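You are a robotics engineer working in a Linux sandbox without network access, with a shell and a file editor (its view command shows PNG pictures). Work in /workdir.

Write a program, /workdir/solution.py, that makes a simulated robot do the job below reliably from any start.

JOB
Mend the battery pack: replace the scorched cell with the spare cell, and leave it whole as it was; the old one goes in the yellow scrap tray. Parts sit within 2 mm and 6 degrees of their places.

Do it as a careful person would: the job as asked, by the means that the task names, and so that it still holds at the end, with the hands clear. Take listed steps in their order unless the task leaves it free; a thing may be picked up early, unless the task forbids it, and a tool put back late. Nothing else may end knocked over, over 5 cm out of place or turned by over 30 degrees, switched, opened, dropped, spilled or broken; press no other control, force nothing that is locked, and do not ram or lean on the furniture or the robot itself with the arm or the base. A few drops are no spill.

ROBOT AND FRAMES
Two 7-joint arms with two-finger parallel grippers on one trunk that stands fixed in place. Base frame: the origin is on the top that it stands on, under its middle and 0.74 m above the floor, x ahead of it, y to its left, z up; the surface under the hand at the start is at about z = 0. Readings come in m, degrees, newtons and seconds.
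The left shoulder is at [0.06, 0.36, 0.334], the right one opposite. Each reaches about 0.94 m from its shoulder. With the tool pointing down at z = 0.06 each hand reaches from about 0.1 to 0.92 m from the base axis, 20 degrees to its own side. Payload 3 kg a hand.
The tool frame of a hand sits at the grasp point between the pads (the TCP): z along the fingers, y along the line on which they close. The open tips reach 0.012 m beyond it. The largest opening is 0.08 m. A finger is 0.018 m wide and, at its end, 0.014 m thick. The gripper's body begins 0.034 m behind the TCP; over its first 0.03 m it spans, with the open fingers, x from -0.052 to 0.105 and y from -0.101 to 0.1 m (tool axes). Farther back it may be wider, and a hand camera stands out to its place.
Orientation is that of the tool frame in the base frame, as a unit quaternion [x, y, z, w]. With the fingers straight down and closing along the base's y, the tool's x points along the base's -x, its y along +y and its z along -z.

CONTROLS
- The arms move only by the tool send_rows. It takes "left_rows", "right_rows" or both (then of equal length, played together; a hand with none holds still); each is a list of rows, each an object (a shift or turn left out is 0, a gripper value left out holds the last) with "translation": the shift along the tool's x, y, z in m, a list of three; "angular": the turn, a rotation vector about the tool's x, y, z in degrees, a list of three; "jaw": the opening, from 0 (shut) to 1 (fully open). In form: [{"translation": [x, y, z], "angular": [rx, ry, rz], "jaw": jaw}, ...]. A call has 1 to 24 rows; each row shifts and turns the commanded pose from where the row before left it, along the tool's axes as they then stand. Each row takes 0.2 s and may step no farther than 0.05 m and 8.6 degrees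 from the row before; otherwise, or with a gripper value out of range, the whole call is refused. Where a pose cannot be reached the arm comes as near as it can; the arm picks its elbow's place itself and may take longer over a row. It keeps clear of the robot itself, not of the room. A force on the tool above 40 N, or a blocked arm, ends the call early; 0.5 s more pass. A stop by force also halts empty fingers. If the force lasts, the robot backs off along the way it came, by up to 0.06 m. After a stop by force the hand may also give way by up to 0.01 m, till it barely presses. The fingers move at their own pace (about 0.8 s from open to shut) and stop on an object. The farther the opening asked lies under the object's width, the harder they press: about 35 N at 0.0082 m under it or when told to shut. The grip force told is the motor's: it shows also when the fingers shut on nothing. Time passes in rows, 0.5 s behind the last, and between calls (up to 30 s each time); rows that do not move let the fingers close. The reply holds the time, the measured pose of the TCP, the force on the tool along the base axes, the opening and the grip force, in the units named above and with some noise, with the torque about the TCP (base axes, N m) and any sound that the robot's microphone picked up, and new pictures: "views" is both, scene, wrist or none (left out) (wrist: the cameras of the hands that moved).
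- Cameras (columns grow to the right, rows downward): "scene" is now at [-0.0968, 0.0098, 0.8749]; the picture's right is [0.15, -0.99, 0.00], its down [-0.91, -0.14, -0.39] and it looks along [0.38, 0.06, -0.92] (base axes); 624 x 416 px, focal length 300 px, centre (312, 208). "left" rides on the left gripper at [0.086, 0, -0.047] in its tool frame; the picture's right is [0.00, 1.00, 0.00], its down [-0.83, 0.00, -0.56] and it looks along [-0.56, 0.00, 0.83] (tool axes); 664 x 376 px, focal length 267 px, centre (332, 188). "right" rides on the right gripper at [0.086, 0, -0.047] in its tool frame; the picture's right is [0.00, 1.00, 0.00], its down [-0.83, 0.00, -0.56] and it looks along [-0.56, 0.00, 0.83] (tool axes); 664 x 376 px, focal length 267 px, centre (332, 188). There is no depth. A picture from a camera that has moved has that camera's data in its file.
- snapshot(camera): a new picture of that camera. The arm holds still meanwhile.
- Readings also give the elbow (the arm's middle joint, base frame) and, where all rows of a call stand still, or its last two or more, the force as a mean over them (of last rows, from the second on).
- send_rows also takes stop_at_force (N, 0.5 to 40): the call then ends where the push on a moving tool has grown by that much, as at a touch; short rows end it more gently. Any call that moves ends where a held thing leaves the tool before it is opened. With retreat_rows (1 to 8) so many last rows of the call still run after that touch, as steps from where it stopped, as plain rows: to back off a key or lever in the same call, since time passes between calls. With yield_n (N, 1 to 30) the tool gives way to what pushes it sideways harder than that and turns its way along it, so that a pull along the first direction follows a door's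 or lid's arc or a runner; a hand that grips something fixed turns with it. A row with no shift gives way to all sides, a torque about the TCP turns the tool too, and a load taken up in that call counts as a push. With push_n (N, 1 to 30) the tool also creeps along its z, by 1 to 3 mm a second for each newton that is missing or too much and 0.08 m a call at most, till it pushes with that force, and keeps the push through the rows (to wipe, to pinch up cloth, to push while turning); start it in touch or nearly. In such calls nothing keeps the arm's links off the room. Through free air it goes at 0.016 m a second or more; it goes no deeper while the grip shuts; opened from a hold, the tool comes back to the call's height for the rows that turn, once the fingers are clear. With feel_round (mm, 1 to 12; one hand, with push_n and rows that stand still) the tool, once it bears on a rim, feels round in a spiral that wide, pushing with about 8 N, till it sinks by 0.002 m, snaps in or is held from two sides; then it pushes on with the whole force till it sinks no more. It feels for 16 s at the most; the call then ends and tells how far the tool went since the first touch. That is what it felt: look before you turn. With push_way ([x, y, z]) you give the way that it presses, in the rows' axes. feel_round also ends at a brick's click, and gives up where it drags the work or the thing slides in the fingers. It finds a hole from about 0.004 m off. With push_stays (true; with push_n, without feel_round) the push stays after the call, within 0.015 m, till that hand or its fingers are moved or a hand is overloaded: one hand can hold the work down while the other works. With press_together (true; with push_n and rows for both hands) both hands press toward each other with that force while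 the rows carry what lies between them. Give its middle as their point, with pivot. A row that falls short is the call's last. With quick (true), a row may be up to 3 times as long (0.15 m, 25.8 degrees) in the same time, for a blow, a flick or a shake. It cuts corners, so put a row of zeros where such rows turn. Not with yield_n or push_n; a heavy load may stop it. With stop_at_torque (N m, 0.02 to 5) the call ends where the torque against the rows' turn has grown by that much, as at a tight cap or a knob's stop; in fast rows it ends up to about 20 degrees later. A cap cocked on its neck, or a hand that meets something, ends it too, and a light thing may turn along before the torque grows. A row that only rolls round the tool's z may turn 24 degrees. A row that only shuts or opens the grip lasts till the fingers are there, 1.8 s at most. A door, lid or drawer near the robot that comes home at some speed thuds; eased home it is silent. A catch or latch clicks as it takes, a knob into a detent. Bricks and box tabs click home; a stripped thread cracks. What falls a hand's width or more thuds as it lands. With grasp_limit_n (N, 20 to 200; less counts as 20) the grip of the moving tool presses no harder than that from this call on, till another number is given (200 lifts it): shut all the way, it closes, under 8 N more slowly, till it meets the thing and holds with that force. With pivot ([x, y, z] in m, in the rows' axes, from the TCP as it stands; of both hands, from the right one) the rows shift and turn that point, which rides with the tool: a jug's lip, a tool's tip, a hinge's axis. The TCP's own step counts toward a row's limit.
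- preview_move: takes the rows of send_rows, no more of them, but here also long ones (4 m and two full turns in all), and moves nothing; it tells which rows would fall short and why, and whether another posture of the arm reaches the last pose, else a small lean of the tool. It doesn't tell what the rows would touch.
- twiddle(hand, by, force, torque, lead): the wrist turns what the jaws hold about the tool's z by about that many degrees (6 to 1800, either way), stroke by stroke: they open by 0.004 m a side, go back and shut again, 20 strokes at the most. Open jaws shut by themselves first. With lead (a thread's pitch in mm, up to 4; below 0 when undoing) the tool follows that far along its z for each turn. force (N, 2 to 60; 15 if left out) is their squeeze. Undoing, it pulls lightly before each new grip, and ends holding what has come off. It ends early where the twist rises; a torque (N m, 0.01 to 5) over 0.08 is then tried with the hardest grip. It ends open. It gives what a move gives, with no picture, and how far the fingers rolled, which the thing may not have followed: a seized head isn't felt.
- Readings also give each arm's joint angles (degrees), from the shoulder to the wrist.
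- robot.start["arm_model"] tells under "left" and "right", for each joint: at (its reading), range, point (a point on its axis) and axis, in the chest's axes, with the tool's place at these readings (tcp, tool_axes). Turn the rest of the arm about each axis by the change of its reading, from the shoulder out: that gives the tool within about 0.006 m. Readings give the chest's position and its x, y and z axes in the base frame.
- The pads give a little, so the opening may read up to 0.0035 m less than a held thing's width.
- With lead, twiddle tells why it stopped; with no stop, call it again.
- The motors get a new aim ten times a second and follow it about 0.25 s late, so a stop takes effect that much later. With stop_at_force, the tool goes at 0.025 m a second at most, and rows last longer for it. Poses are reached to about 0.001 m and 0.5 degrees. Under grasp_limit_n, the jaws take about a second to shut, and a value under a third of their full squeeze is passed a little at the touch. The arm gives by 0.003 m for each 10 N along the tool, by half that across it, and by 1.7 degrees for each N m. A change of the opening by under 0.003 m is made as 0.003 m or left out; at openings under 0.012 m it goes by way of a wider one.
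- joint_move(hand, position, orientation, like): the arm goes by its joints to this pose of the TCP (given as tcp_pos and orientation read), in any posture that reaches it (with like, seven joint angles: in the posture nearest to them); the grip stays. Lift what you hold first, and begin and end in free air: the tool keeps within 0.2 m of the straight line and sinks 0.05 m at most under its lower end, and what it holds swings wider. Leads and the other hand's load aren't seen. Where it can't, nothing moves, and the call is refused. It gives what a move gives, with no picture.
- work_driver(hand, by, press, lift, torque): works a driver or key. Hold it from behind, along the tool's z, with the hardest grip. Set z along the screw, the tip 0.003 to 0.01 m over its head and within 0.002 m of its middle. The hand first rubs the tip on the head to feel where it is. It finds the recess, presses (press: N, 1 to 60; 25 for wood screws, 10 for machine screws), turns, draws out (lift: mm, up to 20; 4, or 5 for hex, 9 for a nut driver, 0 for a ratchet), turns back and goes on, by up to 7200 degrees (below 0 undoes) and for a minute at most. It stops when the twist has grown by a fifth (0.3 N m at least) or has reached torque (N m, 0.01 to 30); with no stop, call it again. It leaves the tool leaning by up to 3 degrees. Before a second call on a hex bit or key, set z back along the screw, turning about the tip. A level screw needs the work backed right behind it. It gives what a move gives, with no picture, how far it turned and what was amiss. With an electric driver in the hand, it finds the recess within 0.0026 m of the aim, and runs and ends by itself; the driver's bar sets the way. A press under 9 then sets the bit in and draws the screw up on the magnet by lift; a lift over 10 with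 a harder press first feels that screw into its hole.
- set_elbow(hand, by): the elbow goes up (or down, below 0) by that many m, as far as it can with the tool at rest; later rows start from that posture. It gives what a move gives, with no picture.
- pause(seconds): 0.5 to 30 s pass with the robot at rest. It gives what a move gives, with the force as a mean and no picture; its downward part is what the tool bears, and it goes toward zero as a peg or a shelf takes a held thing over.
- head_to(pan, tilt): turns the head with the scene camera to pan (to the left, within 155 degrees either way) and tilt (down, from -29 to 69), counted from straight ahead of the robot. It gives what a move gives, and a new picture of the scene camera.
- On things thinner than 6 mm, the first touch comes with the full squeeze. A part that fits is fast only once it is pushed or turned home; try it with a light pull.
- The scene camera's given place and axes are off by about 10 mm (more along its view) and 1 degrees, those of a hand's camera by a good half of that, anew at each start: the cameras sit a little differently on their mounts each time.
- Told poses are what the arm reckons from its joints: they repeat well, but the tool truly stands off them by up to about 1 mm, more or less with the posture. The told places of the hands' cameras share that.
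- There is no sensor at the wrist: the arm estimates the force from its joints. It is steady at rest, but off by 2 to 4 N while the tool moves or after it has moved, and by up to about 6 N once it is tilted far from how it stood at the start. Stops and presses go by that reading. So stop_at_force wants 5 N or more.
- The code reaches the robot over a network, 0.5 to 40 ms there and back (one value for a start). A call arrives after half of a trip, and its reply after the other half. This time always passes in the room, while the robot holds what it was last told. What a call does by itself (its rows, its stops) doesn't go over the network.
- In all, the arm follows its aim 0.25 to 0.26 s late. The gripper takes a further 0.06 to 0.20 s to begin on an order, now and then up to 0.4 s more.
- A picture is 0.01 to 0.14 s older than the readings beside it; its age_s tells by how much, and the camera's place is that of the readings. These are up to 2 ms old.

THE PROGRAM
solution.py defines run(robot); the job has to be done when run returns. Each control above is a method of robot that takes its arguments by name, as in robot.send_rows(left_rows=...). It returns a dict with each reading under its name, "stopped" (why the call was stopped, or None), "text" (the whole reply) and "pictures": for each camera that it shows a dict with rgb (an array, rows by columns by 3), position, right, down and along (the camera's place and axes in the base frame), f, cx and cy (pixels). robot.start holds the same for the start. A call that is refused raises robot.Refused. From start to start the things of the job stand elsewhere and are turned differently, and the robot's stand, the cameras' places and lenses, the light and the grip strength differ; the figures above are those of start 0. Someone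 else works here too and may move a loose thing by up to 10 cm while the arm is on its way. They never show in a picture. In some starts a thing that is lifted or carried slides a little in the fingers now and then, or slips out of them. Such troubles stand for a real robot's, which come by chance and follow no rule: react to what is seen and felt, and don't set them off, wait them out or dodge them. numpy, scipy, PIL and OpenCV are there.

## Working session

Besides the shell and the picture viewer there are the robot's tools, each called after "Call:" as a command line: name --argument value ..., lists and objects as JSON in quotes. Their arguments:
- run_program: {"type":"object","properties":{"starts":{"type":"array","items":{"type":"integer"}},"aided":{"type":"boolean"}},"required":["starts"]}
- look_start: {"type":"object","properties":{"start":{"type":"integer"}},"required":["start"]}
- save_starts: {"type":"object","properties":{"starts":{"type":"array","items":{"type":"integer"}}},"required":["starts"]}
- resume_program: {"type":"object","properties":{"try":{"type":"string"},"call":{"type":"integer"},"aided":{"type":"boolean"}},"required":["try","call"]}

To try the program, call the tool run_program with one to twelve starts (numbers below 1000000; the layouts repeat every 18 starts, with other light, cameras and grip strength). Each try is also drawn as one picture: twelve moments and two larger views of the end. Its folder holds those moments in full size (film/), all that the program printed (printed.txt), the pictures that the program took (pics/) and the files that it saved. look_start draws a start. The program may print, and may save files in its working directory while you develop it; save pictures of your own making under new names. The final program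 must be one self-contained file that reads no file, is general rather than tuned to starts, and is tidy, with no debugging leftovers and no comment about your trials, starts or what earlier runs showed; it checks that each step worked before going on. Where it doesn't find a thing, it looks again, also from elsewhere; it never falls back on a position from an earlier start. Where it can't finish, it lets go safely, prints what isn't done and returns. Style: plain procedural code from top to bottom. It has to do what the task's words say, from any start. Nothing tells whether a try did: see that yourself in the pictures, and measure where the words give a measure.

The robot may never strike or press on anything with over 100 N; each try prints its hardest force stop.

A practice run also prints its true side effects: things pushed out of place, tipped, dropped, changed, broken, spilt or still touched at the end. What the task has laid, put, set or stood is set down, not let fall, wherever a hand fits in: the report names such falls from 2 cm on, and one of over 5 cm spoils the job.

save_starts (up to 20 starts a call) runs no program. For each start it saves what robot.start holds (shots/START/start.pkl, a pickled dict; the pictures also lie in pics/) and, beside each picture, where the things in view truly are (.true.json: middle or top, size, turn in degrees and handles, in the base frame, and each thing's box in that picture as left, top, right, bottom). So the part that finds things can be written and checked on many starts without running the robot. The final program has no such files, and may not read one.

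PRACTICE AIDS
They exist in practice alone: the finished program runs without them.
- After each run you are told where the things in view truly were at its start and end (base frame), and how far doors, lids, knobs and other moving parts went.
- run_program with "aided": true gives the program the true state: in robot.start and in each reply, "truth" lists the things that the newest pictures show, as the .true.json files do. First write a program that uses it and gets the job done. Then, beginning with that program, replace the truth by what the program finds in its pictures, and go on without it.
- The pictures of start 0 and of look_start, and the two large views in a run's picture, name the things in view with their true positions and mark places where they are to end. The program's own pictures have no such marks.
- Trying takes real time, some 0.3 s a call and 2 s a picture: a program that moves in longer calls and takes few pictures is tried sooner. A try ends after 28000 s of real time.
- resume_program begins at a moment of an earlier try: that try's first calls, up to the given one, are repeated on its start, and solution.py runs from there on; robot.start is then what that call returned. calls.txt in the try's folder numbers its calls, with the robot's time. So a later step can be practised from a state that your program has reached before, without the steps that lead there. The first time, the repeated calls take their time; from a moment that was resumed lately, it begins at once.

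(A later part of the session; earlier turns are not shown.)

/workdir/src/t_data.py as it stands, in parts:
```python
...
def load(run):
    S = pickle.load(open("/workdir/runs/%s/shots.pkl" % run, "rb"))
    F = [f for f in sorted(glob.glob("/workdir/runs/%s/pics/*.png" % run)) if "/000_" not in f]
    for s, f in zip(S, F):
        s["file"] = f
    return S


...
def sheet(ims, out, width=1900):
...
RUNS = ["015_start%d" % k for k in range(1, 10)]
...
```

```bash
cd /workdir/src; cat e_see.py; cat t_data.py; cat t.sh
```

```text
# ---------------------------------------------------------------- shapes
# A shape is a list of convex solids. Colours are logarithms of their ratio to the table's colour.

COLOURS = {"table": (0, 0, 0), "black": (-0.85, -1.13, -0.99), "white": (0.33, 0.05, 0.14), "blue": (-0.84, -0.48, 0.13),
           "red": (0.18, -1.12, -1.06), "brown": (-0.63, -1.1, -1.16), "green": (-0.78, -0.57, -0.76),
           "yellow": (-0.05, -0.55, -1.4)}
COLOUR = {name: index for index, name in enumerate(COLOURS)}
TINTS = np.array(list(COLOURS.values()))
GREYS = [COLOUR["black"], COLOUR["white"]]
HUE_SPREAD = 0.06 + 0.35 * TINTS.std(1)
LIGHT_SPREAD = np.where(TINTS.any(1), 0.4, 0.55)


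def solid(colour, points):
    hull = ConvexHull(points)
    ends = np.stack([np.roll(hull.simplices, 1, 1), np.roll(hull.simplices, 2, 1)], -1)
    return {"colour": COLOUR[colour], "points": hull.points, "faces": hull.equations, "beside": hull.neighbors,
            "edges": hull.points[ends], "planes": np.unique(hull.equations.round(8), axis=0)}


def box(colour, middle, half_x, half_y, bottom, top):
    return solid(colour, [(middle + x, y, z) for x in (-half_x, half_x) for y in (-half_y, half_y) for z in (bottom, top)])


def rod(colour, start, end, radius, z):
    turn = np.radians(np.arange(0, 360, 15))
    return solid(colour, [(x, radius * np.cos(a), z + radius * np.sin(a)) for x in (start, end) for a in turn])


def cell(x=0.0, z=0.0):
    """A cell. Its bare end mirrors the table, and so do its flanks, which makes a loose one look thinner."""
    flank = 0.009 if z else 0.0086
    return [rod("table", x - 0.0324, x - 0.0323, 0.0067, z + 0.009), rod("blue", x - 0.0323, x - 0.032, 0.009, z + 0.009),
            rod("blue", x - 0.032, x + 0.0244, flank, z + 0.009), rod("red", x + 0.0244, x + 0.0318, flank, z + 0.009)]


def scorched(x=0.0, z=0.0):
    return [rod("brown", x - 0.032, x + 0.032, 0.009, z + 0.009)]


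def board(z=0.0):
    top = z + 0.0017
    parts = (("white", 0.0701, 0.004, 0.005, 0.0001), ("black", 0.055, 0.005, 0.004, 0.0013), ("black", 0.0215, 0.0044, 0.003, 0.0013))
    return ([box("green", 0, 0.075, 0.008, z, top), box("white", 0, 0.0107, 0.0072, top, z + 0.0072)]
            + [box(colour, side * x, a, b, top, top + c) for colour, x, a, b, c in parts for side in (1, -1)])


def cover(z=0.0):
    return [box("black", 0, 0.1075, 0.0168, z, z + 0.0232), box("white", 0, 0.05, 0.012, z + 0.0232, z + 0.0233)]


def shell():
    block = ((0.1094, 0), (0.13, 0), (0.13, 0.0275), (0.1294, 0.0306), (0.1094, 0.0306))
    marks = ((-0.119, 0.0055, 0.0013), (0.119, 0.0055, 0.0013), (0.119, 0.0013, 0.0055))
    return ([box("black", 0, 0.11, 0.017, 0, 0.003)] + [box("white", *mark, 0.0312, 0.0314) for mark in marks]
            + [solid("black", [(x, side * y, z) for x in (-0.11, 0.11) for y in (0.015, 0.017) for z in (0, 0.008)])
               for side in (1, -1)]
            + [solid("black", [(side * x, y, z) for x, z in block for y in (-0.017, 0.017)]) for side in (1, -1)])


def dividers():
    return [solid("white", [(side * 0.036 + x, j * y, z) for x in (-0.002, 0.002) for j in (1, -1)
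                            for y, z in ((0.0103, 0.003), (0.0103, 0.015), (0.007, 0.0212))]) for side in (1, -1)]


def tray():
    turn = np.radians(np.arange(0, 91, 30))
    return [solid("yellow", [(i * (x + 0.009 * np.cos(a)), j * (y + 0.009 * np.sin(a)), z) for a in turn
                             for i in (1, -1) for j in (1, -1) for x, y, z in ((0.053, 0.03, 0), (0.0565, 0.0333, 0.0236))])]


def leaflet():
    back = LEAFLET_HEIGHT / np.tan(LEAFLET_SLOPE)
    return [solid("white", [(x, y, z) for x in (-LEAFLET_HALF_WIDTH, LEAFLET_HALF_WIDTH)
                            for y, z in ((0, 0), (0.002, 0), (back, LEAFLET_HEIGHT))])]


def cast(shape, origins, ways):
    """For each ray, how far along it the shape is met, and the index of the solid there (-1 for none)."""
    nearest, index = np.full(len(ways), np.inf), np.full(len(ways), -1)
    for number, part in enumerate(shape):
        normals, offsets = part["planes"][:, :3].T, part["planes"][:, 3]
        slope = ways @ normals + 1e-12
        steps = -(origins @ normals + offsets) / slope
        enter, leave = np.where(slope < 0, steps, 0).max(1), np.where(slope > 0, steps, np.inf).min(1)
        met = (enter < leave) & (enter < nearest)
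        nearest[met], index[met] = enter[met], number
    return nearest, index


def colours_met(shape, index):
    return np.array([part["colour"] for part in shape] + [COLOUR["table"]])[index]


# ---------------------------------------------------------------- pictures

def develop(raw):
    """Prepares a picture: its colours relative to the table's, and how likely each named colour is."""
    rgb = cv2.GaussianBlur(raw["rgb"][..., :3].astype(np.float32), (0, 0), 0.6) + 8
    tint = np.log(rgb)
    green = np.minimum(tint[..., 1] - tint[..., 0], tint[..., 1] - tint[..., 2] + 0.15)
    tint -= np.median(tint[green > 0.7 * np.percentile(green, 85)], axis=0)
    away = tint[:, :, None] - TINTS.astype(np.float32)
    light = away.mean(-1)
    cost = ((away - light[..., None]) ** 2).sum(-1) / HUE_SPREAD ** 2 + (light / LIGHT_SPREAD) ** 2
    likely = np.exp((cost.min(-1, keepdims=True) - cost) / 2)
    likely /= likely.sum(-1, keepdims=True)
    likely[..., GREYS] += 0.5 * likely[..., GREYS[::-1]]
    told = frame(raw["position"], np.transpose([raw["right"], raw["down"], raw["along"]]))
    return {"rgb": rgb,  # DEBUG
            "light": (rgb / 255) ** 2.2, "tint": tint, "likely": likely.astype(np.float32), "told": told,
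            "f": raw["f"], "centre": np.array([raw["cx"], raw["cy"]]) - 0.5, "free": np.ones(rgb.shape[:2], np.float32)}


def eye(shot):
    """The frame of the camera that took the picture."""
    return shot["told"] @ state["mount"][shot["camera"]]


def project(shot, points):
    """Pixels of points that are given in the camera's frame."""
    return points[..., :2] / np.maximum(points[..., 2:], 0.005) * shot["f"] + shot["centre"]


def sample(image, pixels):
    if not pixels.size:
        return np.zeros(pixels.shape[:2] + image.shape[2:])
    return cv2.remap(image, pixels.astype(np.float32), None, cv2.INTER_LINEAR)


def blank_out(shot, points):
    pixels = project(shot, apply(inverse(eye(shot)), points))
    cv2.fillConvexPoly(shot["free"], cv2.convexHull(pixels.round().astype(np.int32)), 0)


def blank_fingers(shot, T, opening):
    tip = ((-0.001, 0.013), (0.0145, 0.013), (-0.001, -0.006), (0.016, -0.006))
    shank = ((0.007, -0.003), (0.018, -0.002), (0.015, -0.04), (0.038, -0.04))
    for side in (1, -1):
        for part in (tip, shank):
            blank_out(shot, apply(T, [(x, side * (opening / 2 + y), z) for x in (-0.0115, 0.0115) for y, z in part]))


# ---------------------------------------------------------------- fitting a shape to its edges

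def outline(shot, shape, T):
    """The visible points on the borders between a shape's colours.

    With each come its pixel, the outward way there, the step in colour, and whether the border runs crosswise."""
    to_camera = inverse(eye(shot)) @ T
    camera = inverse(to_camera)
    points, normals, cross = [], [], []
    for part in shape:
        front = part["faces"] @ camera[:, 3] > 0
        edges = part["edges"][front[:, None] & ~front[part["beside"]]]
        count = np.ceil(np.linalg.norm(edges[:, 1] - edges[:, 0], axis=1) / 0.002).astype(int).clip(1, 120)
        share = np.concatenate([(np.arange(n) + 0.5) / n for n in count])[:, None]
        start, end = np.repeat(edges, count, 0).transpose(1, 0, 2)
        normal = np.cross(start - camera[:3, 3], end - start)
        normal *= (np.sign(normal @ (camera[:3, 3] - part["points"].mean(0))) / np.linalg.norm(normal, axis=1))[:, None]
        points.append(start + share * (end - start))
        normals.append((normal @ camera[:3, :3])[:, :2])
        cross.append(abs(normal[:, 0]) > 0.3)
    points, normals, cross = np.vstack(points), np.vstack(normals), np.concatenate(cross)
    normals /= np.linalg.norm(normals, axis=1, keepdims=True)
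    seen = apply(to_camera, points)
    pixels = project(shot, seen)
    aside = np.pad(normals, ((0, 0), (0, 1))) * seen[:, 2:] / shot["f"]
    rays = np.vstack([seen + step * aside for step in (0, -0.3, -1.8, 0.3, 1.8)]) @ camera[:3, :3].T
    depth, index = cast(shape, camera[:3, 3], rays)
    _, inner, far_inner, outer, far_outer = colours_met(shape, index).reshape(5, -1)
    keep = ((seen[:, 2] > 0.02) & (depth[:len(points)] > 1 - 0.0003 / seen[:, 2])
            & (inner != outer) & (inner == far_inner) & (outer == far_outer))
    return points[keep], pixels[keep], normals[keep], (TINTS[outer] - TINTS[inner])[keep], cross[keep]


def contrast(shot, key, pixels, across, step):
    """How much the picture changes like the given steps in colour between two sides of each pixel."""
    sides = [pixels + across[:, None], pixels - across[:, None]]
    free = (sample(shot["free"], sides[0]) > 0.99) & (sample(shot["free"], sides[1]) > 0.99)
    change = sample(shot[key], sides[0]) - sample(shot[key], sides[1])
    return np.einsum("nkc,nc->nk", change, step / (step ** 2).sum(1, keepdims=True)) * free


def find_edges(shot, shape, T, reach):
    """Searches across the shape's outline, up to reach pixels each way, for the steps in colour that belong there."""
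    points, pixels, normals, step, cross = outline(shot, shape, T)
    free = sample(shot["free"], pixels[:, None])[:, 0] > 0.99
    points, pixels, normals, step, cross = points[free], pixels[free], normals[free], step[free], cross[free]
    offsets = np.arange(-reach - 0.5, reach + 0.6, 0.5)
    line = pixels[:, None] + offsets[:, None] * normals[:, None]
    rise, slope = contrast(shot, "tint", line[:, 1:-1], 1.5 * normals, step), contrast(shot, "light", line, normals, step)
    before, middle, after = slope[:, :-2], slope[:, 1:-1], slope[:, 2:]
    merit = np.clip(rise, 0, 0.7) * (middle >= before) * (middle > after) / (1 + (offsets[1:-1] / (reach + 1)) ** 2)
    best = np.arange(len(points)), merit.argmax(1)
    bend = np.minimum(before + after - 2 * middle, -1e-9)[best]
    offset = offsets[1 + best[1]] + np.clip((before - after)[best] / bend / 4, -0.25, 0.25)
    weight = np.clip(rise[best] / 0.15 - 1, 0, 1) * (merit[best] > 0)
    return points, pixels + offset[:, None] * normals, normals, weight, cross


def adjust(shots, shape, T, loose, loose_mount=(0,) * 6, reaches=(8, 4, 2, 2), starts=None):
    """Fits the pose of a shape, and if that is loose the camera's mount, to the edges in the pictures.

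    The two looseness vectors tell how far each may be off: shifts, then turns. Returns the pose and the quality,
    which is the share of the outline, both lengthwise and crosswise, that lies on edges."""
    scale, mount = np.concatenate([loose, loose_mount]), state["mount"][shots[0]["camera"]]
    active, change = scale > 0, np.zeros(12)

    def misses(values):
        change[active] = values * scale[active]
        state["mount"][shots[0]["camera"]] = mount @ twist(change[6:])
        pose = T @ twist(change)
        return np.concatenate([((project(shot, apply(inverse(eye(shot)) @ pose, points)) - pixels) * normals).sum(1)
                               for shot, (points, pixels, normals, _, _) in zip(shots, found)])

    values = np.zeros(active.sum())
    for reach in reaches:
        poses, starts = starts or [T @ twist(change)] * len(shots), None
        found = [find_edges(shot, shape, pose, reach) for shot, pose in zip(shots, poses)]
        weight, cross = (np.concatenate([edges[i] for edges in found]) for i in (3, 4))
        miss = misses(values)
        slope = np.transpose([misses(values + step) - miss for step in np.eye(len(values)) / 100]) * 100
        for tolerance in np.geomspace(np.sqrt(np.average(miss ** 2, weights=weight + 1e-9)) + reach, 0.4 + reach / 10, 8) if len(miss) else ():
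            trust = weight / (1 + (miss / tolerance) ** 2) ** 2
            values -= np.linalg.solve(slope.T * trust @ slope + np.eye(len(values)), slope.T @ (trust * miss) + values)
            miss = misses(values)
        misses(values)
    state["last"] = found, miss, weight  # DEBUG
    hits = (abs(miss) < 1) & (weight > 0.3)
    return T @ twist(change), np.sqrt(hits[cross].sum() / max(cross.sum(), 20) * hits[~cross].sum() / max((~cross).sum(), 40))


def slide(shot, shape, T, span):
    """Shifts a pose along the shape's length to where its crosswise borders show best."""
    points, _, normals, step, cross = outline(shot, shape, T)
    moves = np.arange(-span, span, 0.0004)
    pixels = project(shot, apply(inverse(eye(shot)) @ T, points[cross, None] + np.outer(moves, [1, 0, 0])))
    merit = np.clip(contrast(shot, "tint", pixels, 1.5 * normals[cross], step[cross]), -0.2, 0.6).sum(0)
    return T @ shift(moves[np.argmax(merit - 20 * abs(moves))])


def refine(shot, shape, T, loose, span=0.035):
    """The best fit of a shape near a pose, and its quality."""
    fits = [adjust([shot], shape, T, loose)]
    moved = slide(shot, shape, fits[0][0], span)
    if difference(moved, fits[0][0])[0] > 0.0008:
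        fits.append(adjust([shot], shape, T @ shift((inverse(T) @ moved)[0, 3]), loose, reaches=(4, 2, 2), starts=[moved]))
    return max(fits, key=lambda fit: fit[1])


# ---------------------------------------------------------------- searching the table

def template(shape):
    """Points on the upper side of a shape and round it, each with its colour."""
    corners = np.vstack([part["points"] for part in shape])
    (x0, y0, _), (x1, y1, _) = corners.min(0) - 0.006, corners.max(0) + 0.006
    grid = np.stack(np.meshgrid(np.arange(x0, x1, 0.001), np.arange(y0, y1, 0.001), [1.0]), -1)[:, :, 0]
    starts = grid.reshape(-1, 3)
    depth, index = cast(shape, starts, np.tile(-UP, (len(starts), 1)))
    colours = colours_met(shape, index)
    starts[:, 2] = np.where(index < 0, corners[:, 2].max(), 1 - depth)
    chosen = []
    for colour in np.unique(colours):
        inside = ndimage.distance_transform_edt(colours.reshape(grid.shape[:2]) == colour).ravel()
        band = starts[np.ceil(inside) == min(np.ceil(inside.max()), 3 if colour else 5)]
        apart = np.linalg.norm(band - band.mean(0), axis=1) + 1
        for _ in range(30):
            if apart.max() > 0.008:
                chosen.append((band[apart.argmax()], colour))
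                apart = np.minimum(apart, np.linalg.norm(band - chosen[-1][0], axis=1))
    return chosen


def search(shot, shape, near, distance, turn):
    """The level pose, within a distance and a turn of near, in which the picture looks most like the shape."""
    step, points = 0.0025, template(shape)
    radius = max(np.hypot(*point[:2]) for point, _ in points)
    rim, reach = int(radius / step) + 2, (np.ones(2) * distance / step).astype(int)
    x, y = np.meshgrid(*(near[i, 3] + step * np.arange(-reach[i] - rim, reach[i] + rim + 1) for i in (0, 1)), indexing="ij")
    layers = {}

    def layer(colour, z):
        if (colour, z) not in layers:
            pixels = project(shot, apply(inverse(eye(shot)), np.dstack([x, y, np.full(x.shape, z)])))
            layers[colour, z] = sample((shot["likely"][..., colour] - 0.4) * shot["free"], pixels) / 0.6
            if colour == COLOUR["table"] and z:
                layers[colour, z] = np.maximum(layers[colour, z], layer(colour, 0.0))
        return layers[colour, z]

    maps = [layer(colour, round((near[2, 3] + point[2]) / 0.003) * 0.003) for point, colour in points]
    best, pose = -np.inf, near
    for yaw in yaw_of(near) + np.linspace(-turn, turn, int(np.radians(turn) * radius / 0.0015) | 1):
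        total = np.zeros(2 * reach + 1, np.float32)
        corners = (np.array([point for point, _ in points]) @ rot_z(yaw).T / step).round().astype(int) + rim
        for values, (i, j, _) in zip(maps, corners):
            total += values[i:i + total.shape[0], j:j + total.shape[1]]
        total = cv2.blur(total, (3, 3)) + total
        i, j = np.unravel_index(total.argmax(), total.shape)
        if total[i, j] > best:
            best, pose = total[i, j], flat(x[rim + i, 0], y[0, rim + j], near[2, 3], yaw)
    return pose, best / len(points) / 2


def locate(shot, shape, near, distance=0.12, turn=90):
    """Finds a shape that lies level round about near. Returns its pose and the quality of the fit."""
    loose = (0.005, 0.005, 0.001 if shot["camera"] in state["trusted"] else 0.008, 0.003, 0.003, 0.04)
    found, score = search(shot, shape, near, distance, turn)
    fits = [refine(shot, shape, found, loose)]
    state["score"] = score  # DEBUG
    if shot["camera"] != "scene" and difference(fits[0][0], near)[0] > 0.0015:
        fits.append(refine(shot, shape, near, loose))
    return max(fits, key=lambda fit: fit[1])


import pickle, glob, json, sys
from PIL import Image, ImageDraw
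TRUE = {"pack": "battery pack shell", "cover": "pack cover", "board": "protection board", "spare": "spare cell",
        "scorched": "scorched cell", "tray": "yellow scrap tray"}


def true_frame(t):
    return flat(t["centre"][0], t["centre"][1], t["centre"][2] - t["size"][2] / 2, t["yaw"])


def truth_of(s, name):
    for t in s["truth"]:
        if t["name"] == TRUE[name]:
            return true_frame(t)


def P(T):
    return "(%.4f %.4f %.4f %.1f)" % (*T[:3, 3], wrap(yaw_of(T)))


def V(T):
    return np.concatenate([T[:3, 3] * 1000, np.degrees(Rotation.from_matrix(T[:3, :3]).as_rotvec())]).round(2)


def load(run):
    S = pickle.load(open("/workdir/runs/%s/shots.pkl" % run, "rb"))
    F = [f for f in sorted(glob.glob("/workdir/runs/%s/pics/*.png" % run)) if "/000_" not in f]
    for s, f in zip(S, F):
        s["file"] = f
    return S


def shot_of(s):
    raw = dict(s["cam"], rgb=np.asarray(Image.open(s["file"]).convert("RGB")))
    shot = develop(raw)
    shot["camera"] = s["camera"]
    if s["camera"] != "scene":
        blank_fingers(shot, s["tool"][s["camera"]], s["width"][s["camera"]])
    return shot


def overlay(shot, shape, T, scale=3, box=None, gamma=0.7):
    rgb = np.clip(shot["rgb"] - 8, 0, 255) / 255
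    rgb = (255 * rgb ** gamma * (0.7 + 0.3 * shot["free"][..., None])).astype(np.uint8)
    im = Image.fromarray(rgb).resize((rgb.shape[1] * scale, rgb.shape[0] * scale), Image.BICUBIC)
    d = ImageDraw.Draw(im)
    pts, got, _, w, _ = find_edges(shot, shape, T, 2)
    px = project(shot, apply(inverse(eye(shot)) @ T, pts))
    for p, g, ww in zip(px, got, w):
        x, y = (p + 0.5) * scale
        ok = ww > 0.3 and np.linalg.norm(p - g) < 0.8
        d.rectangle([x - 0.5, y - 0.5, x + 0.5, y + 0.5], fill=(0, 255, 0) if ok else (255, 0, 255))
    if box is None:
        lo, hi = px.min(0) - 12, px.max(0) + 12
        box = (max(0, lo[0]), max(0, lo[1]), min(rgb.shape[1], hi[0]), min(rgb.shape[0], hi[1]))
    im = im.crop(tuple(int(b * scale) for b in box))
    return im if shot["camera"] == "scene" else im.rotate(180)


def sheet(ims, out, width=1900):
    x = y = h = 0
    places = []
    for im in ims:
        if x + im.width > width and x:
            x, y, h = 0, y + h, 0
        places.append((x, y))
        x, h = x + im.width + 4, max(h, im.height + 4)
    M = Image.new("RGB", (max(p[0] + i.width for p, i in zip(places, ims)), y + h))
    for p, im in zip(places, ims):
        M.paste(im, p)
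    M.save(out)


np.set_printoptions(suppress=True, linewidth=160)
state["mount"] = {c: np.eye(4) for c in ("left", "right", "scene")}
RUNS = ["015_start%d" % k for k in range(1, 10)]


def calibrate_run(S, closed, say=True):
    out = {}
    for hand in HANDS:
        state["mount"][hand] = np.eye(4)
        ss = [s for s in S if s["tag"] == "calibrate" and s["camera"] == hand]
        if len(ss) < 2:
            continue
        shots = [shot_of(s) for s in ss]
        T = next(t for t in (truth_of(s, "pack") for s in ss + S) if t is not None)
        each = [adjust([sh], closed, T, (0.01, 0.01, 0.006, 0.015, 0.015, 0.02), reaches=(20, 12, 6, 3, 2)) for sh in shots]
        F, q = adjust(shots, closed, T, (0.02, 0.02, 0, 0, 0, 0.05), (0.006,) * 3 + (0.012,) * 3, reaches=(3, 3, 2), starts=[e[0] for e in each])
        found, miss, w = state["last"]
        if say:
            print(hand, len(shots), np.round([e[1] for e in each], 2), "q %.2f rms %.2f" % (q, np.sqrt(np.mean(miss[w > 0.5] ** 2))), V(state["mount"][hand]), V(inverse(T) @ F)[[0, 1, 5]])
        out[hand] = shots, F
    return out


def ortho(shot, T, z, half, res=0.0002, gamma=0.7):
    x, y = np.meshgrid(np.arange(-half[0], half[0], res), -np.arange(-half[1], half[1], res))
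    px = project(shot, apply(inverse(eye(shot)) @ T, np.dstack([x, y, x * 0 + z])))
    return (255 * (np.clip(sample(shot["rgb"], px) - 8, 0, 255) / 255) ** gamma).astype(np.uint8)


def fit_geometry(build, G, groups, free, rounds=4, reach=2):
    """groups: list of (shots, T, loose, loose_mount, mount). Returns updated G (mm)."""
    G = dict(G)
    for it in range(rounds):
        shape = build(G)
        verts = np.vstack([p["points"] for p in shape])
        D = []
        for name in free:
            sh2 = build(dict(G, **{name: G[name] + 0.01}))
            D.append((np.vstack([p["points"] for p in sh2]) - verts) / 0.01)
        H, g = np.eye(len(free)) * 0.05, np.zeros(len(free))
        allm, biases, qs = [], [], []
        for grp in groups:
            shots, T, loose, loose_mount, mount = grp
            cam = shots[0]["camera"]
            state["mount"][cam] = mount
            T, q = adjust(shots, shape, T, loose, loose_mount, reaches=(reach + 1, reach))
            qs.append(q)
            grp[1], grp[4] = T, state["mount"][cam]
            A, B, r, W = [], [], [], []
            for vi, shot in enumerate(shots):
                state["owners"] = True
                pts, px, n, w = find_edges(shot, shape, T, reach)
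                state["owners"] = False
                own, step = state["owner"], state["step"]
                C = inverse(eye(shot)) @ T
                f = lambda C, pts: ((project(shot, apply(C, pts)) - px) * n).sum(1)
                m = f(C, pts)
                u, i0, i1 = own[:, 2:], own[:, 0].astype(int), own[:, 1].astype(int)
                A.append(np.transpose([(f(C, pts + 0.01 * (dv[i0] * (1 - u) + dv[i1] * u)) - m) / 0.01 for dv in D]))
                cols = [(f(C @ twist(np.eye(6)[i] * loose[i] * 0.01), pts) - m) / 0.01 for i in range(6)]
                cols += [(f(inverse(twist(np.eye(6)[i] * loose_mount[i] * 0.01)) @ C, pts) - m) / 0.01 for i in range(6)]
                cols += [np.sign(step.sum(1)) * BIAS]
                for vj in range(len(shots)):
                    cols += [(f(C @ twist(np.eye(6)[i] * (0.00003 if i < 3 else 0.0001) * 0.01), pts) - m) / 0.01 * (vi == vj) for i in range(6)]
                B.append(np.transpose(cols)); r.append(m); W.append(w / (1 + (m / 0.7) ** 2) ** 2)
            A, B, r, W = np.vstack(A), np.vstack(B), np.concatenate(r), np.concatenate(W)
            N = np.linalg.inv(B.T * W @ B + np.eye(B.shape[1]))
            AB = A.T * W @ B
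            H += A.T * W @ A - AB @ N @ AB.T
            g += A.T @ (W * r) - AB @ N @ (B.T @ (W * r))
            biases.append((N @ (B.T @ (W * r)))[12] * BIAS)
            allm.append(r[W > 0.1])
        d = -np.linalg.solve(H, g)
        for name, x in zip(free, d):
            G[name] += x
        print(it, "rms %.3f" % np.sqrt(np.mean(np.concatenate(allm) ** 2)), "q %.2f" % np.mean(qs), {k: round(float(G[k]), 2) for k in free})
    print("sd", dict(zip(free, np.sqrt(np.diag(np.linalg.inv(H))).round(2).tolist())), "bias", np.round(biases[:18], 2))
    return G


def mbox(c, *a):
    return box(c, *[x / 1000 for x in a])


BIAS = 0.0


def msolid(c, pts):
    return solid(c, np.array(pts) / 1000)


def mounts(run):
    try:
        all_ = pickle.load(open("/tmp/mounts.pkl", "rb"))
    except Exception:
        all_ = {}
    if run not in all_:
        calibrate_run(load(run), shell() + cover(0.008), False)
        all_[run] = dict(state["mount"])
        pickle.dump(all_, open("/tmp/mounts.pkl", "wb"))
    state["mount"] = dict(all_[run])


def ruled(rgb, half, res, step=0.005):
    im = Image.fromarray(rgb)
    d = ImageDraw.Draw(im)
    for i in range(-int(half[0] / step), int(half[0] / step) + 1):
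        u = (i * step + half[0]) / res
        d.line([u, 0, u, 22 if i % 2 == 0 else 10], fill=(255, 0, 0))
    for i in range(-int(half[1] / step), int(half[1] / step) + 1):
        v = (i * step + half[1]) / res
        d.line([0, v, 15, v], fill=(255, 0, 0))
    return im


LEVEL = (0.004, 0.004, 0, 0, 0, 0.03)


def mrod(c, a, b, r, z):
    turn = np.radians(np.arange(0, 360, 15))
    return msolid(c, [(x, r * np.cos(t), z + r * np.sin(t)) for x in (a, b) for t in turn])
def mcell(g, x, z):
    return [mrod("blue", x + g.c0, x + g.c1, g.r, z), mrod("red", x + g.c1, x + g.c2, g.r2, z)]
def mboard(g, z):
    t = z + g.t
    return [mbox("green", 0, g.bl, g.bw, z, t), mbox("white", 0, g.wx, g.wy, t, z + g.wh)] + [p for s in (1, -1) for p in (
        mbox("white", s * g.p, g.px, g.py, t, t + 0.1), mbox("black", s * g.a, g.ax, g.ay, t, t + g.h), mbox("black", s * g.b, g.bx, g.by, t, t + g.h))]
G = dict(t=1.6, bl=75, bw=8, wx=11, wy=7.5, wh=7, p=70, px=4, py=5, a=55, ax=5, ay=4, b=21.5, bx=4.5, by=3, h=1.0,
         c0=-32, c1=24.5, c2=32, r=9, r2=9, cz=12, fl=3, ww=17, wh2=8, dx=2, dy=7.5, dz=21, dY=12, dZ=14, px0=108, pY=12, pZ=24, bz=21)
def groups_for(name, test, loose=LEVEL, z=0):
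    out = []
    for r in RUNS:
        mounts(r)
        for s in load(r):
            if test(s) and truth_of(s, name) is not None:
                sh = shot_of(s)
                for h, n in s["held"].items():
                    if n != name and truth_of(s, n) is not None:
                        blank_out(sh, apply(truth_of(s, n), [(x * (HALF[n][0] + 0.003), y * (HALF[n][1] + 0.002), zz) for x in (1, -1) for y in (1, -1) for zz in (-0.002, HEIGHT[n] + 0.002)]))
                out.append([[sh], at_height(truth_of(s, name), z) if z is not None else truth_of(s, name), loose, (0,) * 6, state["mount"][s["camera"]]])
    print(len(out), "pictures")
    return out
O = lambda G: type("g", (), G)


def shape_of(name, s):
    if name != "pack":
        return {"board": board, "spare": cell, "cover": cover, "tray": tray, "scorched": scorched}[name]()
    if "cover" in s["inside"] or s["tag"] == "check cover":
        return shell() + cover(0.008)
    out = shell() + dividers() + cell(-0.072, 0.003) + cell(0.072, 0.003)
    if "spare" in s["inside"] or s["tag"] == "check spare":
        out += cell(0, 0.003)
    elif s["tag"] in ("above board", "above pack", "bays", "above scorched", "carry cover", "carry board"):
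        out += scorched(0, 0.003)
    if "board" in s["inside"] or s["tag"] == "check board":
        out += board(0.021)
    return out


def blank_thing(sh, n, T, m=0.003):
    blank_out(sh, apply(T, [(x * (HALF[n][0] + m), y * (HALF[n][1] + m), zz) for x in (1, -1) for y in (1, -1) for zz in (-m, HEIGHT[n] + m)]))

state["trusted"] = set(HANDS)
#!/bin/bash
cd /workdir/src; f=$1; shift; cat a_head.py b_arm.py d_plan.py e_see.py t_data.py $f > /tmp/t_$f; OMP_NUM_THREADS=1 python3 /tmp/t_$f "$@"
```

```bash
cd /workdir/src; cat t_x.py t_r.py t_y.py; ls ../runs ../shots/0 ../shots/0/pics; nproc; free -g; cat ../runs/015_start1/log.txt | cut -c1-200 | head -80
```

```text
rng = np.random.default_rng(0)
res = {}
for r in RUNS[int(sys.argv[1])::2]:
    mounts(r)
    for s in load(r):
        names = []
        w = s["tag"].split()
        if s["tag"] == "survey":
            names = [n for n in ("pack", "tray", "spare", "cover", "board") if n not in s["inside"]]
        elif w[0] == "above":
            names = ["pack" if w[1] in s["inside"] else w[1]]
        elif w[0] == "check" or s["tag"] == "pull":
            names = ["pack"]
        elif s["tag"] == "carry scorched":
            names = ["tray"]
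        elif w[0] == "carry" and truth_of(s, "pack") is not None and w[1] != "pack" and 0.06 < abs(apply(inverse(truth_of(s, "pack")), s["tool"][s["camera"]][:3, 3])[1]) < 0.07:
            names = ["pack"]
        if names:
            sh = shot_of(s)
            for h, n in s["held"].items():
                if truth_of(s, n) is not None:
                    blank_thing(sh, n, truth_of(s, n))
        for name in names:
            T = truth_of(s, name)
            if T is None:
                continue
            T = at_height(T, 0)
            shape = shape_of(name, s)
            near = shift(*rng.uniform(-0.07, 0.07, 2)) @ T @ flat(0, 0, 0, rng.uniform(-40, 40))
            t0 = time.time()
            F, q = locate(sh, shape, near, 0.12, 180 if name == "spare" else 90)
            t1, score = time.time(), state["score"]
            e1 = V(inverse(T) @ F)[[0, 1, 5]]
            gone = dict(sh, free=sh["free"].copy())
            if s["camera"] == "scene":
                blank_thing(gone, name, F, 0.008)
                if name != "pack" and truth_of(s, "pack") is not None:
                    blank_thing(gone, "pack", truth_of(s, "pack") @ inverse(T) @ F, 0.01)
                _, fq = locate(gone, shape, flat(0.33, 0.05, 0, 0), (0.28, 0.52), 180 if name == "spare" else 90)
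            else:
                blank_thing(gone, name, F, 0.004)
                _, fq = locate(gone, shape, near, 0.12, 180 if name == "spare" else 90)
            res.setdefault((s["tag"], name), []).append([score, q, state["score"], fq, *e1, t1 - t0])
            if (abs(e1).max() > 2.2 and s["camera"] != "scene") or abs(e1).max() > 45 or abs(e1[2]) > 6:
                print(s["file"][14:], s["tag"], name, "%.2f %.2f" % (score, q), e1)
pickle.dump(res, open("/tmp/res%s.pkl" % sys.argv[1], "wb"))
res = {}
for i in "01":
    for k, v in pickle.load(open("/tmp/res%s.pkl" % i, "rb")).items():
        res.setdefault(k, []).extend(v)
for k, v in res.items():
    v = np.array(v)
    print(*k, len(v), "score", np.sort(v[:, 0])[[0, 1 % len(v), -1]].round(2), "q", np.sort(v[:, 1])[[0, 1 % len(v), -1]].round(2), "false %.2f %.2f" % (v[:, 2].max(), v[:, 3].max()), "err", np.median(abs(v[:, 4:7]), 0).round(1), v[:, 7].mean().round(2))
ims = []
for key in sys.argv[1:]:
    r, num, name = key.split("/")
    r = "015_start" + r if "_" not in r else r
    mounts(r)
    s = next(s for s in load(r) if "/%s_" % num in s["file"])
    sh = shot_of(s)
    for h, n in s["held"].items():
        if truth_of(s, n) is not None:
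            blank_thing(sh, n, truth_of(s, n))
    shape = shape_of(name, s)
    T = at_height(truth_of(s, name), 0)
    try:
        F, q = adjust([sh], shape, T, LEVEL, reaches=(4, 2, 2))
        print(key, V(inverse(T) @ F), q)
        ims.append(overlay(sh, shape, F, 2, (0, 0, 664, 376)).resize((930, 526)))
    except Exception as e:
        print(key, e)
sheet(ims, "/workdir/v/a1.png")
../runs:
002_start0
003_start0
004_start0
005_start0
006_start0
007_start0
008_start0
009_start13
009_start5
010_start13
011_start13
012_start0
013_start0
014_start1
014_start2
014_start3
014_start4
014_start5
014_start6
014_start7
014_start8
014_start9
015_start1
015_start2
015_start3
015_start4
015_start5
015_start6
015_start7
015_start8
015_start9

../shots/0:
pics
start.pkl

../shots/0/pics:
000_left.json
000_left.png
000_left.true.json
000_right.json
000_right.png
000_right.true.json
000_scene.json
000_scene.png
000_scene.true.json
2
               total        used        free      shared  buff/cache   available
Mem:               3           0           3           0           0           3
Swap:              0           0           0
[   5.1] survey {'pack': '(0.2660 -0.0220 0.0005 -131.0)', 'spare': '(0.2270 -0.2980 0.0000 -157.0)', 'tray': '(0.2230 0.2170 0.0000 -106.0)'}
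[  25.8] calibration views left 5
[  48.1] calibration views right 5
[  48.1] STEP take_cover_off
[  48.1] pull left (-0.1200 0.0000 0.0220 0.0) (0.0150 -0.0000 0.0250 -180.0) 0.014
[  64.3] grip left pack 0.0336 38.5 [0.8 0.7 0.6] (0.3451 0.0692 0.0227 -131.1)
[  73.8] grip right pack 0.0335 37.6 [ 0.5 -1.8  1.4] (0.2562 -0.0321 0.0258 49.0)
[  74.7] pulling (0.2560 -0.0329 0.0269 49.0) [ 0.5 -0.8 -3.3] [-0.8  0.6  1.4] False
[  75.6] pulling (0.2559 -0.0328 0.0293 49.0) [ 0.7 -1.  -6.8] [-1.5  0.2  4.7] False
[  76.5]    >> send_rows heard: pop
[  76.5] pulling (0.2565 -0.0317 0.0344 49.0) [-0.7 -1.7  1.1] [0.6 1.  0.7] True
[  88.2] in hand cover (0.0143 -0.0010 0.0178 -179.9) was (0.0148 -0.0001 0.0173 -180.0) tilt 0 [0.04, 0.063] 
[  92.6] set down cover (0.3447 0.2266 0.0182 69.1) goal (0.3449 0.2266 0.0178 69.0) [-0.9 -2.3  1.5] None
[  95.5] STEP take_board_off
[  95.5] move board right (0.0000 0.0000 0.0132 0.0) to (0.2100 0.0200 0.0000 -131.0) 0.014
[ 105.2] grip right board 0.0139 38.0 [-0.3 -3.2  2.5] (0.2657 -0.0210 0.0349 -131.0)
[ 108.1] in hand board (-0.0005 0.0001 0.0138 0.0) was (0.0002 -0.0002 0.0134 0.0) tilt 0 [0.039, 0.047] 
[ 112.9]    >> send_rows stopped in row 16 (right hand): the force on the tool changed by as much as was asked; the commanded pose now lies on the row's line, as far along as the tool got
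[ 112.9] set down board (0.2105 0.0206 0.0135 -131.0) goal (0.2103 0.0204 0.0138 -131.0) [-0.2 -1.7  0.8] stopped in row 16 (right hand): the force on the tool changed by as much as was asked; the com
[ 116.0] STEP scrap_old_cell
[ 117.5] scorched at 0.0
[ 117.5] scrap right (0.0000 0.0000 0.0178 0.0) (0.2230 0.2170 0.0040 -106.0) 0.014
[ 124.9] grip right scorched 0.0167 37.8 [-0.3 -1.6  1.8] (0.2655 -0.0207 0.0211 -131.0)
[ 128.9] in hand scorched (0.0002 -0.0000 0.0178 -0.1) was (0.0001 -0.0006 0.0176 0.0) tilt 3 [0.039, 0.058] 
[ 129.7] in hand scorched (0.0002 -0.0006 0.0184 -0.1) was (0.0002 0.0000 0.0178 0.0) tilt 4 [0.039, 0.058] 
[ 133.9] set down scorched (0.2232 0.2169 0.0230 -106.1) goal (0.2230 0.2168 0.0224 -106.0) [-1.2 -2.2  1.8] None
[ 136.8] STEP put_spare_in
[ 136.8] move in spare left (0.0000 0.0000 0.0155 0.0) 0.014
[ 154.5] grip left spare 0.0169 37.7 [0.5 1.7 1.4] (0.2269 -0.2978 0.0147 -156.9)
[ 159.9] in hand spare (0.0005 0.0000 0.0143 0.2) was (0.0000 -0.0002 0.0147 0.1) tilt 0 [0.041, 0.059] 
[ 161.6] in hand spare (-0.0001 0.0002 0.0144 0.2) was (0.0005 -0.0000 0.0143 0.1) tilt 0 [0.04, 0.058] 
[ 168.1] put in spare (0.2662 -0.0207 0.0215 -131.0) goal (0.2661 -0.0209 0.0213 -130.9) [0.8 0.8 0.1] None False
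[ 170.9] check spare (-0.0008 -0.0007 -0.0005 0.0) tilt 1 [0.003, 0.021]
[ 170.9] STEP put_board_on
[ 170.9] move in board left (0.0000 0.0000 0.0132 0.0) 0.014
[ 179.5] grip left board 0.0139 37.8 [-0.2  0.9  1.3] (0.2098 0.0198 0.0142 -130.8)
[ 182.9] in hand board (0.0001 0.0001 0.0135 0.2) was (0.0003 -0.0000 0.0137 0.2) tilt 0 [0.039, 0.046] 
[ 184.6] in hand board (0.0009 0.0005 0.0137 0.2) was (0.0001 0.0000 0.0135 0.2) tilt 0 [0.04, 0.047] 
[ 189.9] put in board (0.2654 -0.0220 0.0353 -130.8) goal (0.2654 -0.0217 0.0352 -130.8) [-1.1  1.3  1.5] None False
[ 192.3] check board (0.0008 0.0007 0.0000 0.0) tilt 0 [0.021, 0.028]
[ 192.3] STEP put_cover_on
[ 192.3] move in cover right (0.0000 0.0000 0.0170 0.0) 0.014
[ 209.6] grip right cover 0.0335 37.1 [-0.1 -1.3  0.7] (0.3496 0.2400 0.0171 -111.0)
[ 213.7] in hand cover (-0.0004 0.0002 0.0174 0.2) was (0.0001 -0.0004 0.0166 -0.0) tilt 0 [0.039, 0.063] 
[ 215.4] in hand cover (0.0006 -0.0003 0.0173 -0.2) was (-0.0004 0.0000 0.0174 -0.0) tilt 0 [0.04, 0.063] 
[ 222.2]    >> send_rows stopped in row 15 (right hand): the force on the tool changed by as much as was asked; the commanded pose now lies on the row's line, as far along as the tool got
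[ 222.2] put in cover (0.2661 -0.0214 0.0270 -131.2) goal (0.2656 -0.0215 0.0258 -131.0) [-1.  -2.5  0.3] stopped in row 15 (right hand): the force on the tool changed by as much as was asked; the com
[ 223.3] press (0.2662 -0.0213 0.0268 -131.2) [-1.1 -1.8  1.6] []
[ 224.2] press (0.2662 -0.0212 0.0267 -131.2) [-2.1 -2.3  5.7] []
[ 225.1] press (0.2662 -0.0210 0.0266 -131.2) [-2.4 -3.3  8.9] []
[ 226.0] press (0.2663 -0.0209 0.0266 -131.2) [-2.8 -3.9 11.5] []
[ 227.0] press (0.2663 -0.0209 0.0265 -131.2) [-3.5 -2.6 14.1] []
[ 227.9] press (0.2664 -0.0209 0.0265 -131.2) [-3.7 -3.  16.9] []
[ 228.8] press (0.2666 -0.0210 0.0263 -131.2) [-4.6 -3.8 19.6] []
[ 229.7]    >> send_rows heard: snap
[ 229.7] press (0.2661 -0.0212 0.0254 -131.2) [-4.1 -4.6 22. ] ['heard: snap']
[ 233.9] check cover (0.0000 0.0000 0.0000 0.0) tilt 0 [0.008, 0.031]
[ 233.9] STEP put_pack_back
[ 239.6] survey {'pack': '(0.2660 -0.0210 0.0005 -131.0)', 'tray': '(0.2230 0.2170 0.0000 -106.0)', 'scorched': '(0.2190 0.2180 0.0040 -106.0)'}
[ 239.6] DONE
```

View /workdir/start0/pics/000_scene.png

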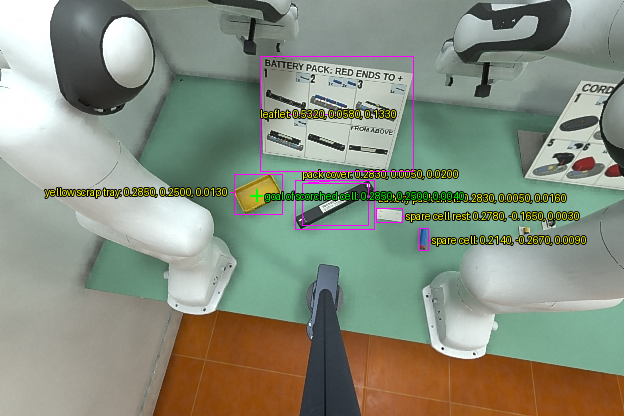

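```bash
cd /workdir/src; cat > t_s.py <<'EOF'
ims=[]
for r in RUNS:
    s=load(r)[0]
    ims.append(Image.open(s["file"]).convert("RGB"))
sheet(ims,"/workdir/v/a1.png")
for k in range(18):
    T=json.load(open("/workdir/shots/%d/pics/000_scene.true.json"%k))
    T=T if isinstance(T,list) else T.get("things",T)
    st=pickle.load(open("/workdir/shots/%d/start.pkl"%k,"rb"))
    o=[]
    for t in T:
        if "centre" in t and t["name"] not in ("pack cover",):
            o.append("%s %.2f %.2f %d"%(t["name"][-10:],*t["centre"][:2],t["yaw"]))
    print(k,st["head pan, tilt"], np.round(st["left_tcp_pos"],2), np.round(st["right_tcp_pos"],2), "|".join(o))
EOF
./t.sh t_s.py
```

```text
0 [8.8, 67.1] [0.61 0.26 0.29] [ 0.58 -0.3   0.26] pack shell 0.28 0.01 -53|spare cell 0.21 -0.27 174|leaflet 0.53 0.06 -91| cell rest 0.28 -0.17 -90|scrap tray 0.28 0.25 -52Traceback (most recent call last):
  File "/tmp/t_t_s.py", line 922, in <module>
    print(k,st["head pan, tilt"], np.round(st["left_tcp_pos"],2), np.round(st["right_tcp_pos"],2), "|".join(o))
            ~~^^^^^^^^^^^^^^^^^^
KeyError: 'head pan, tilt'
```

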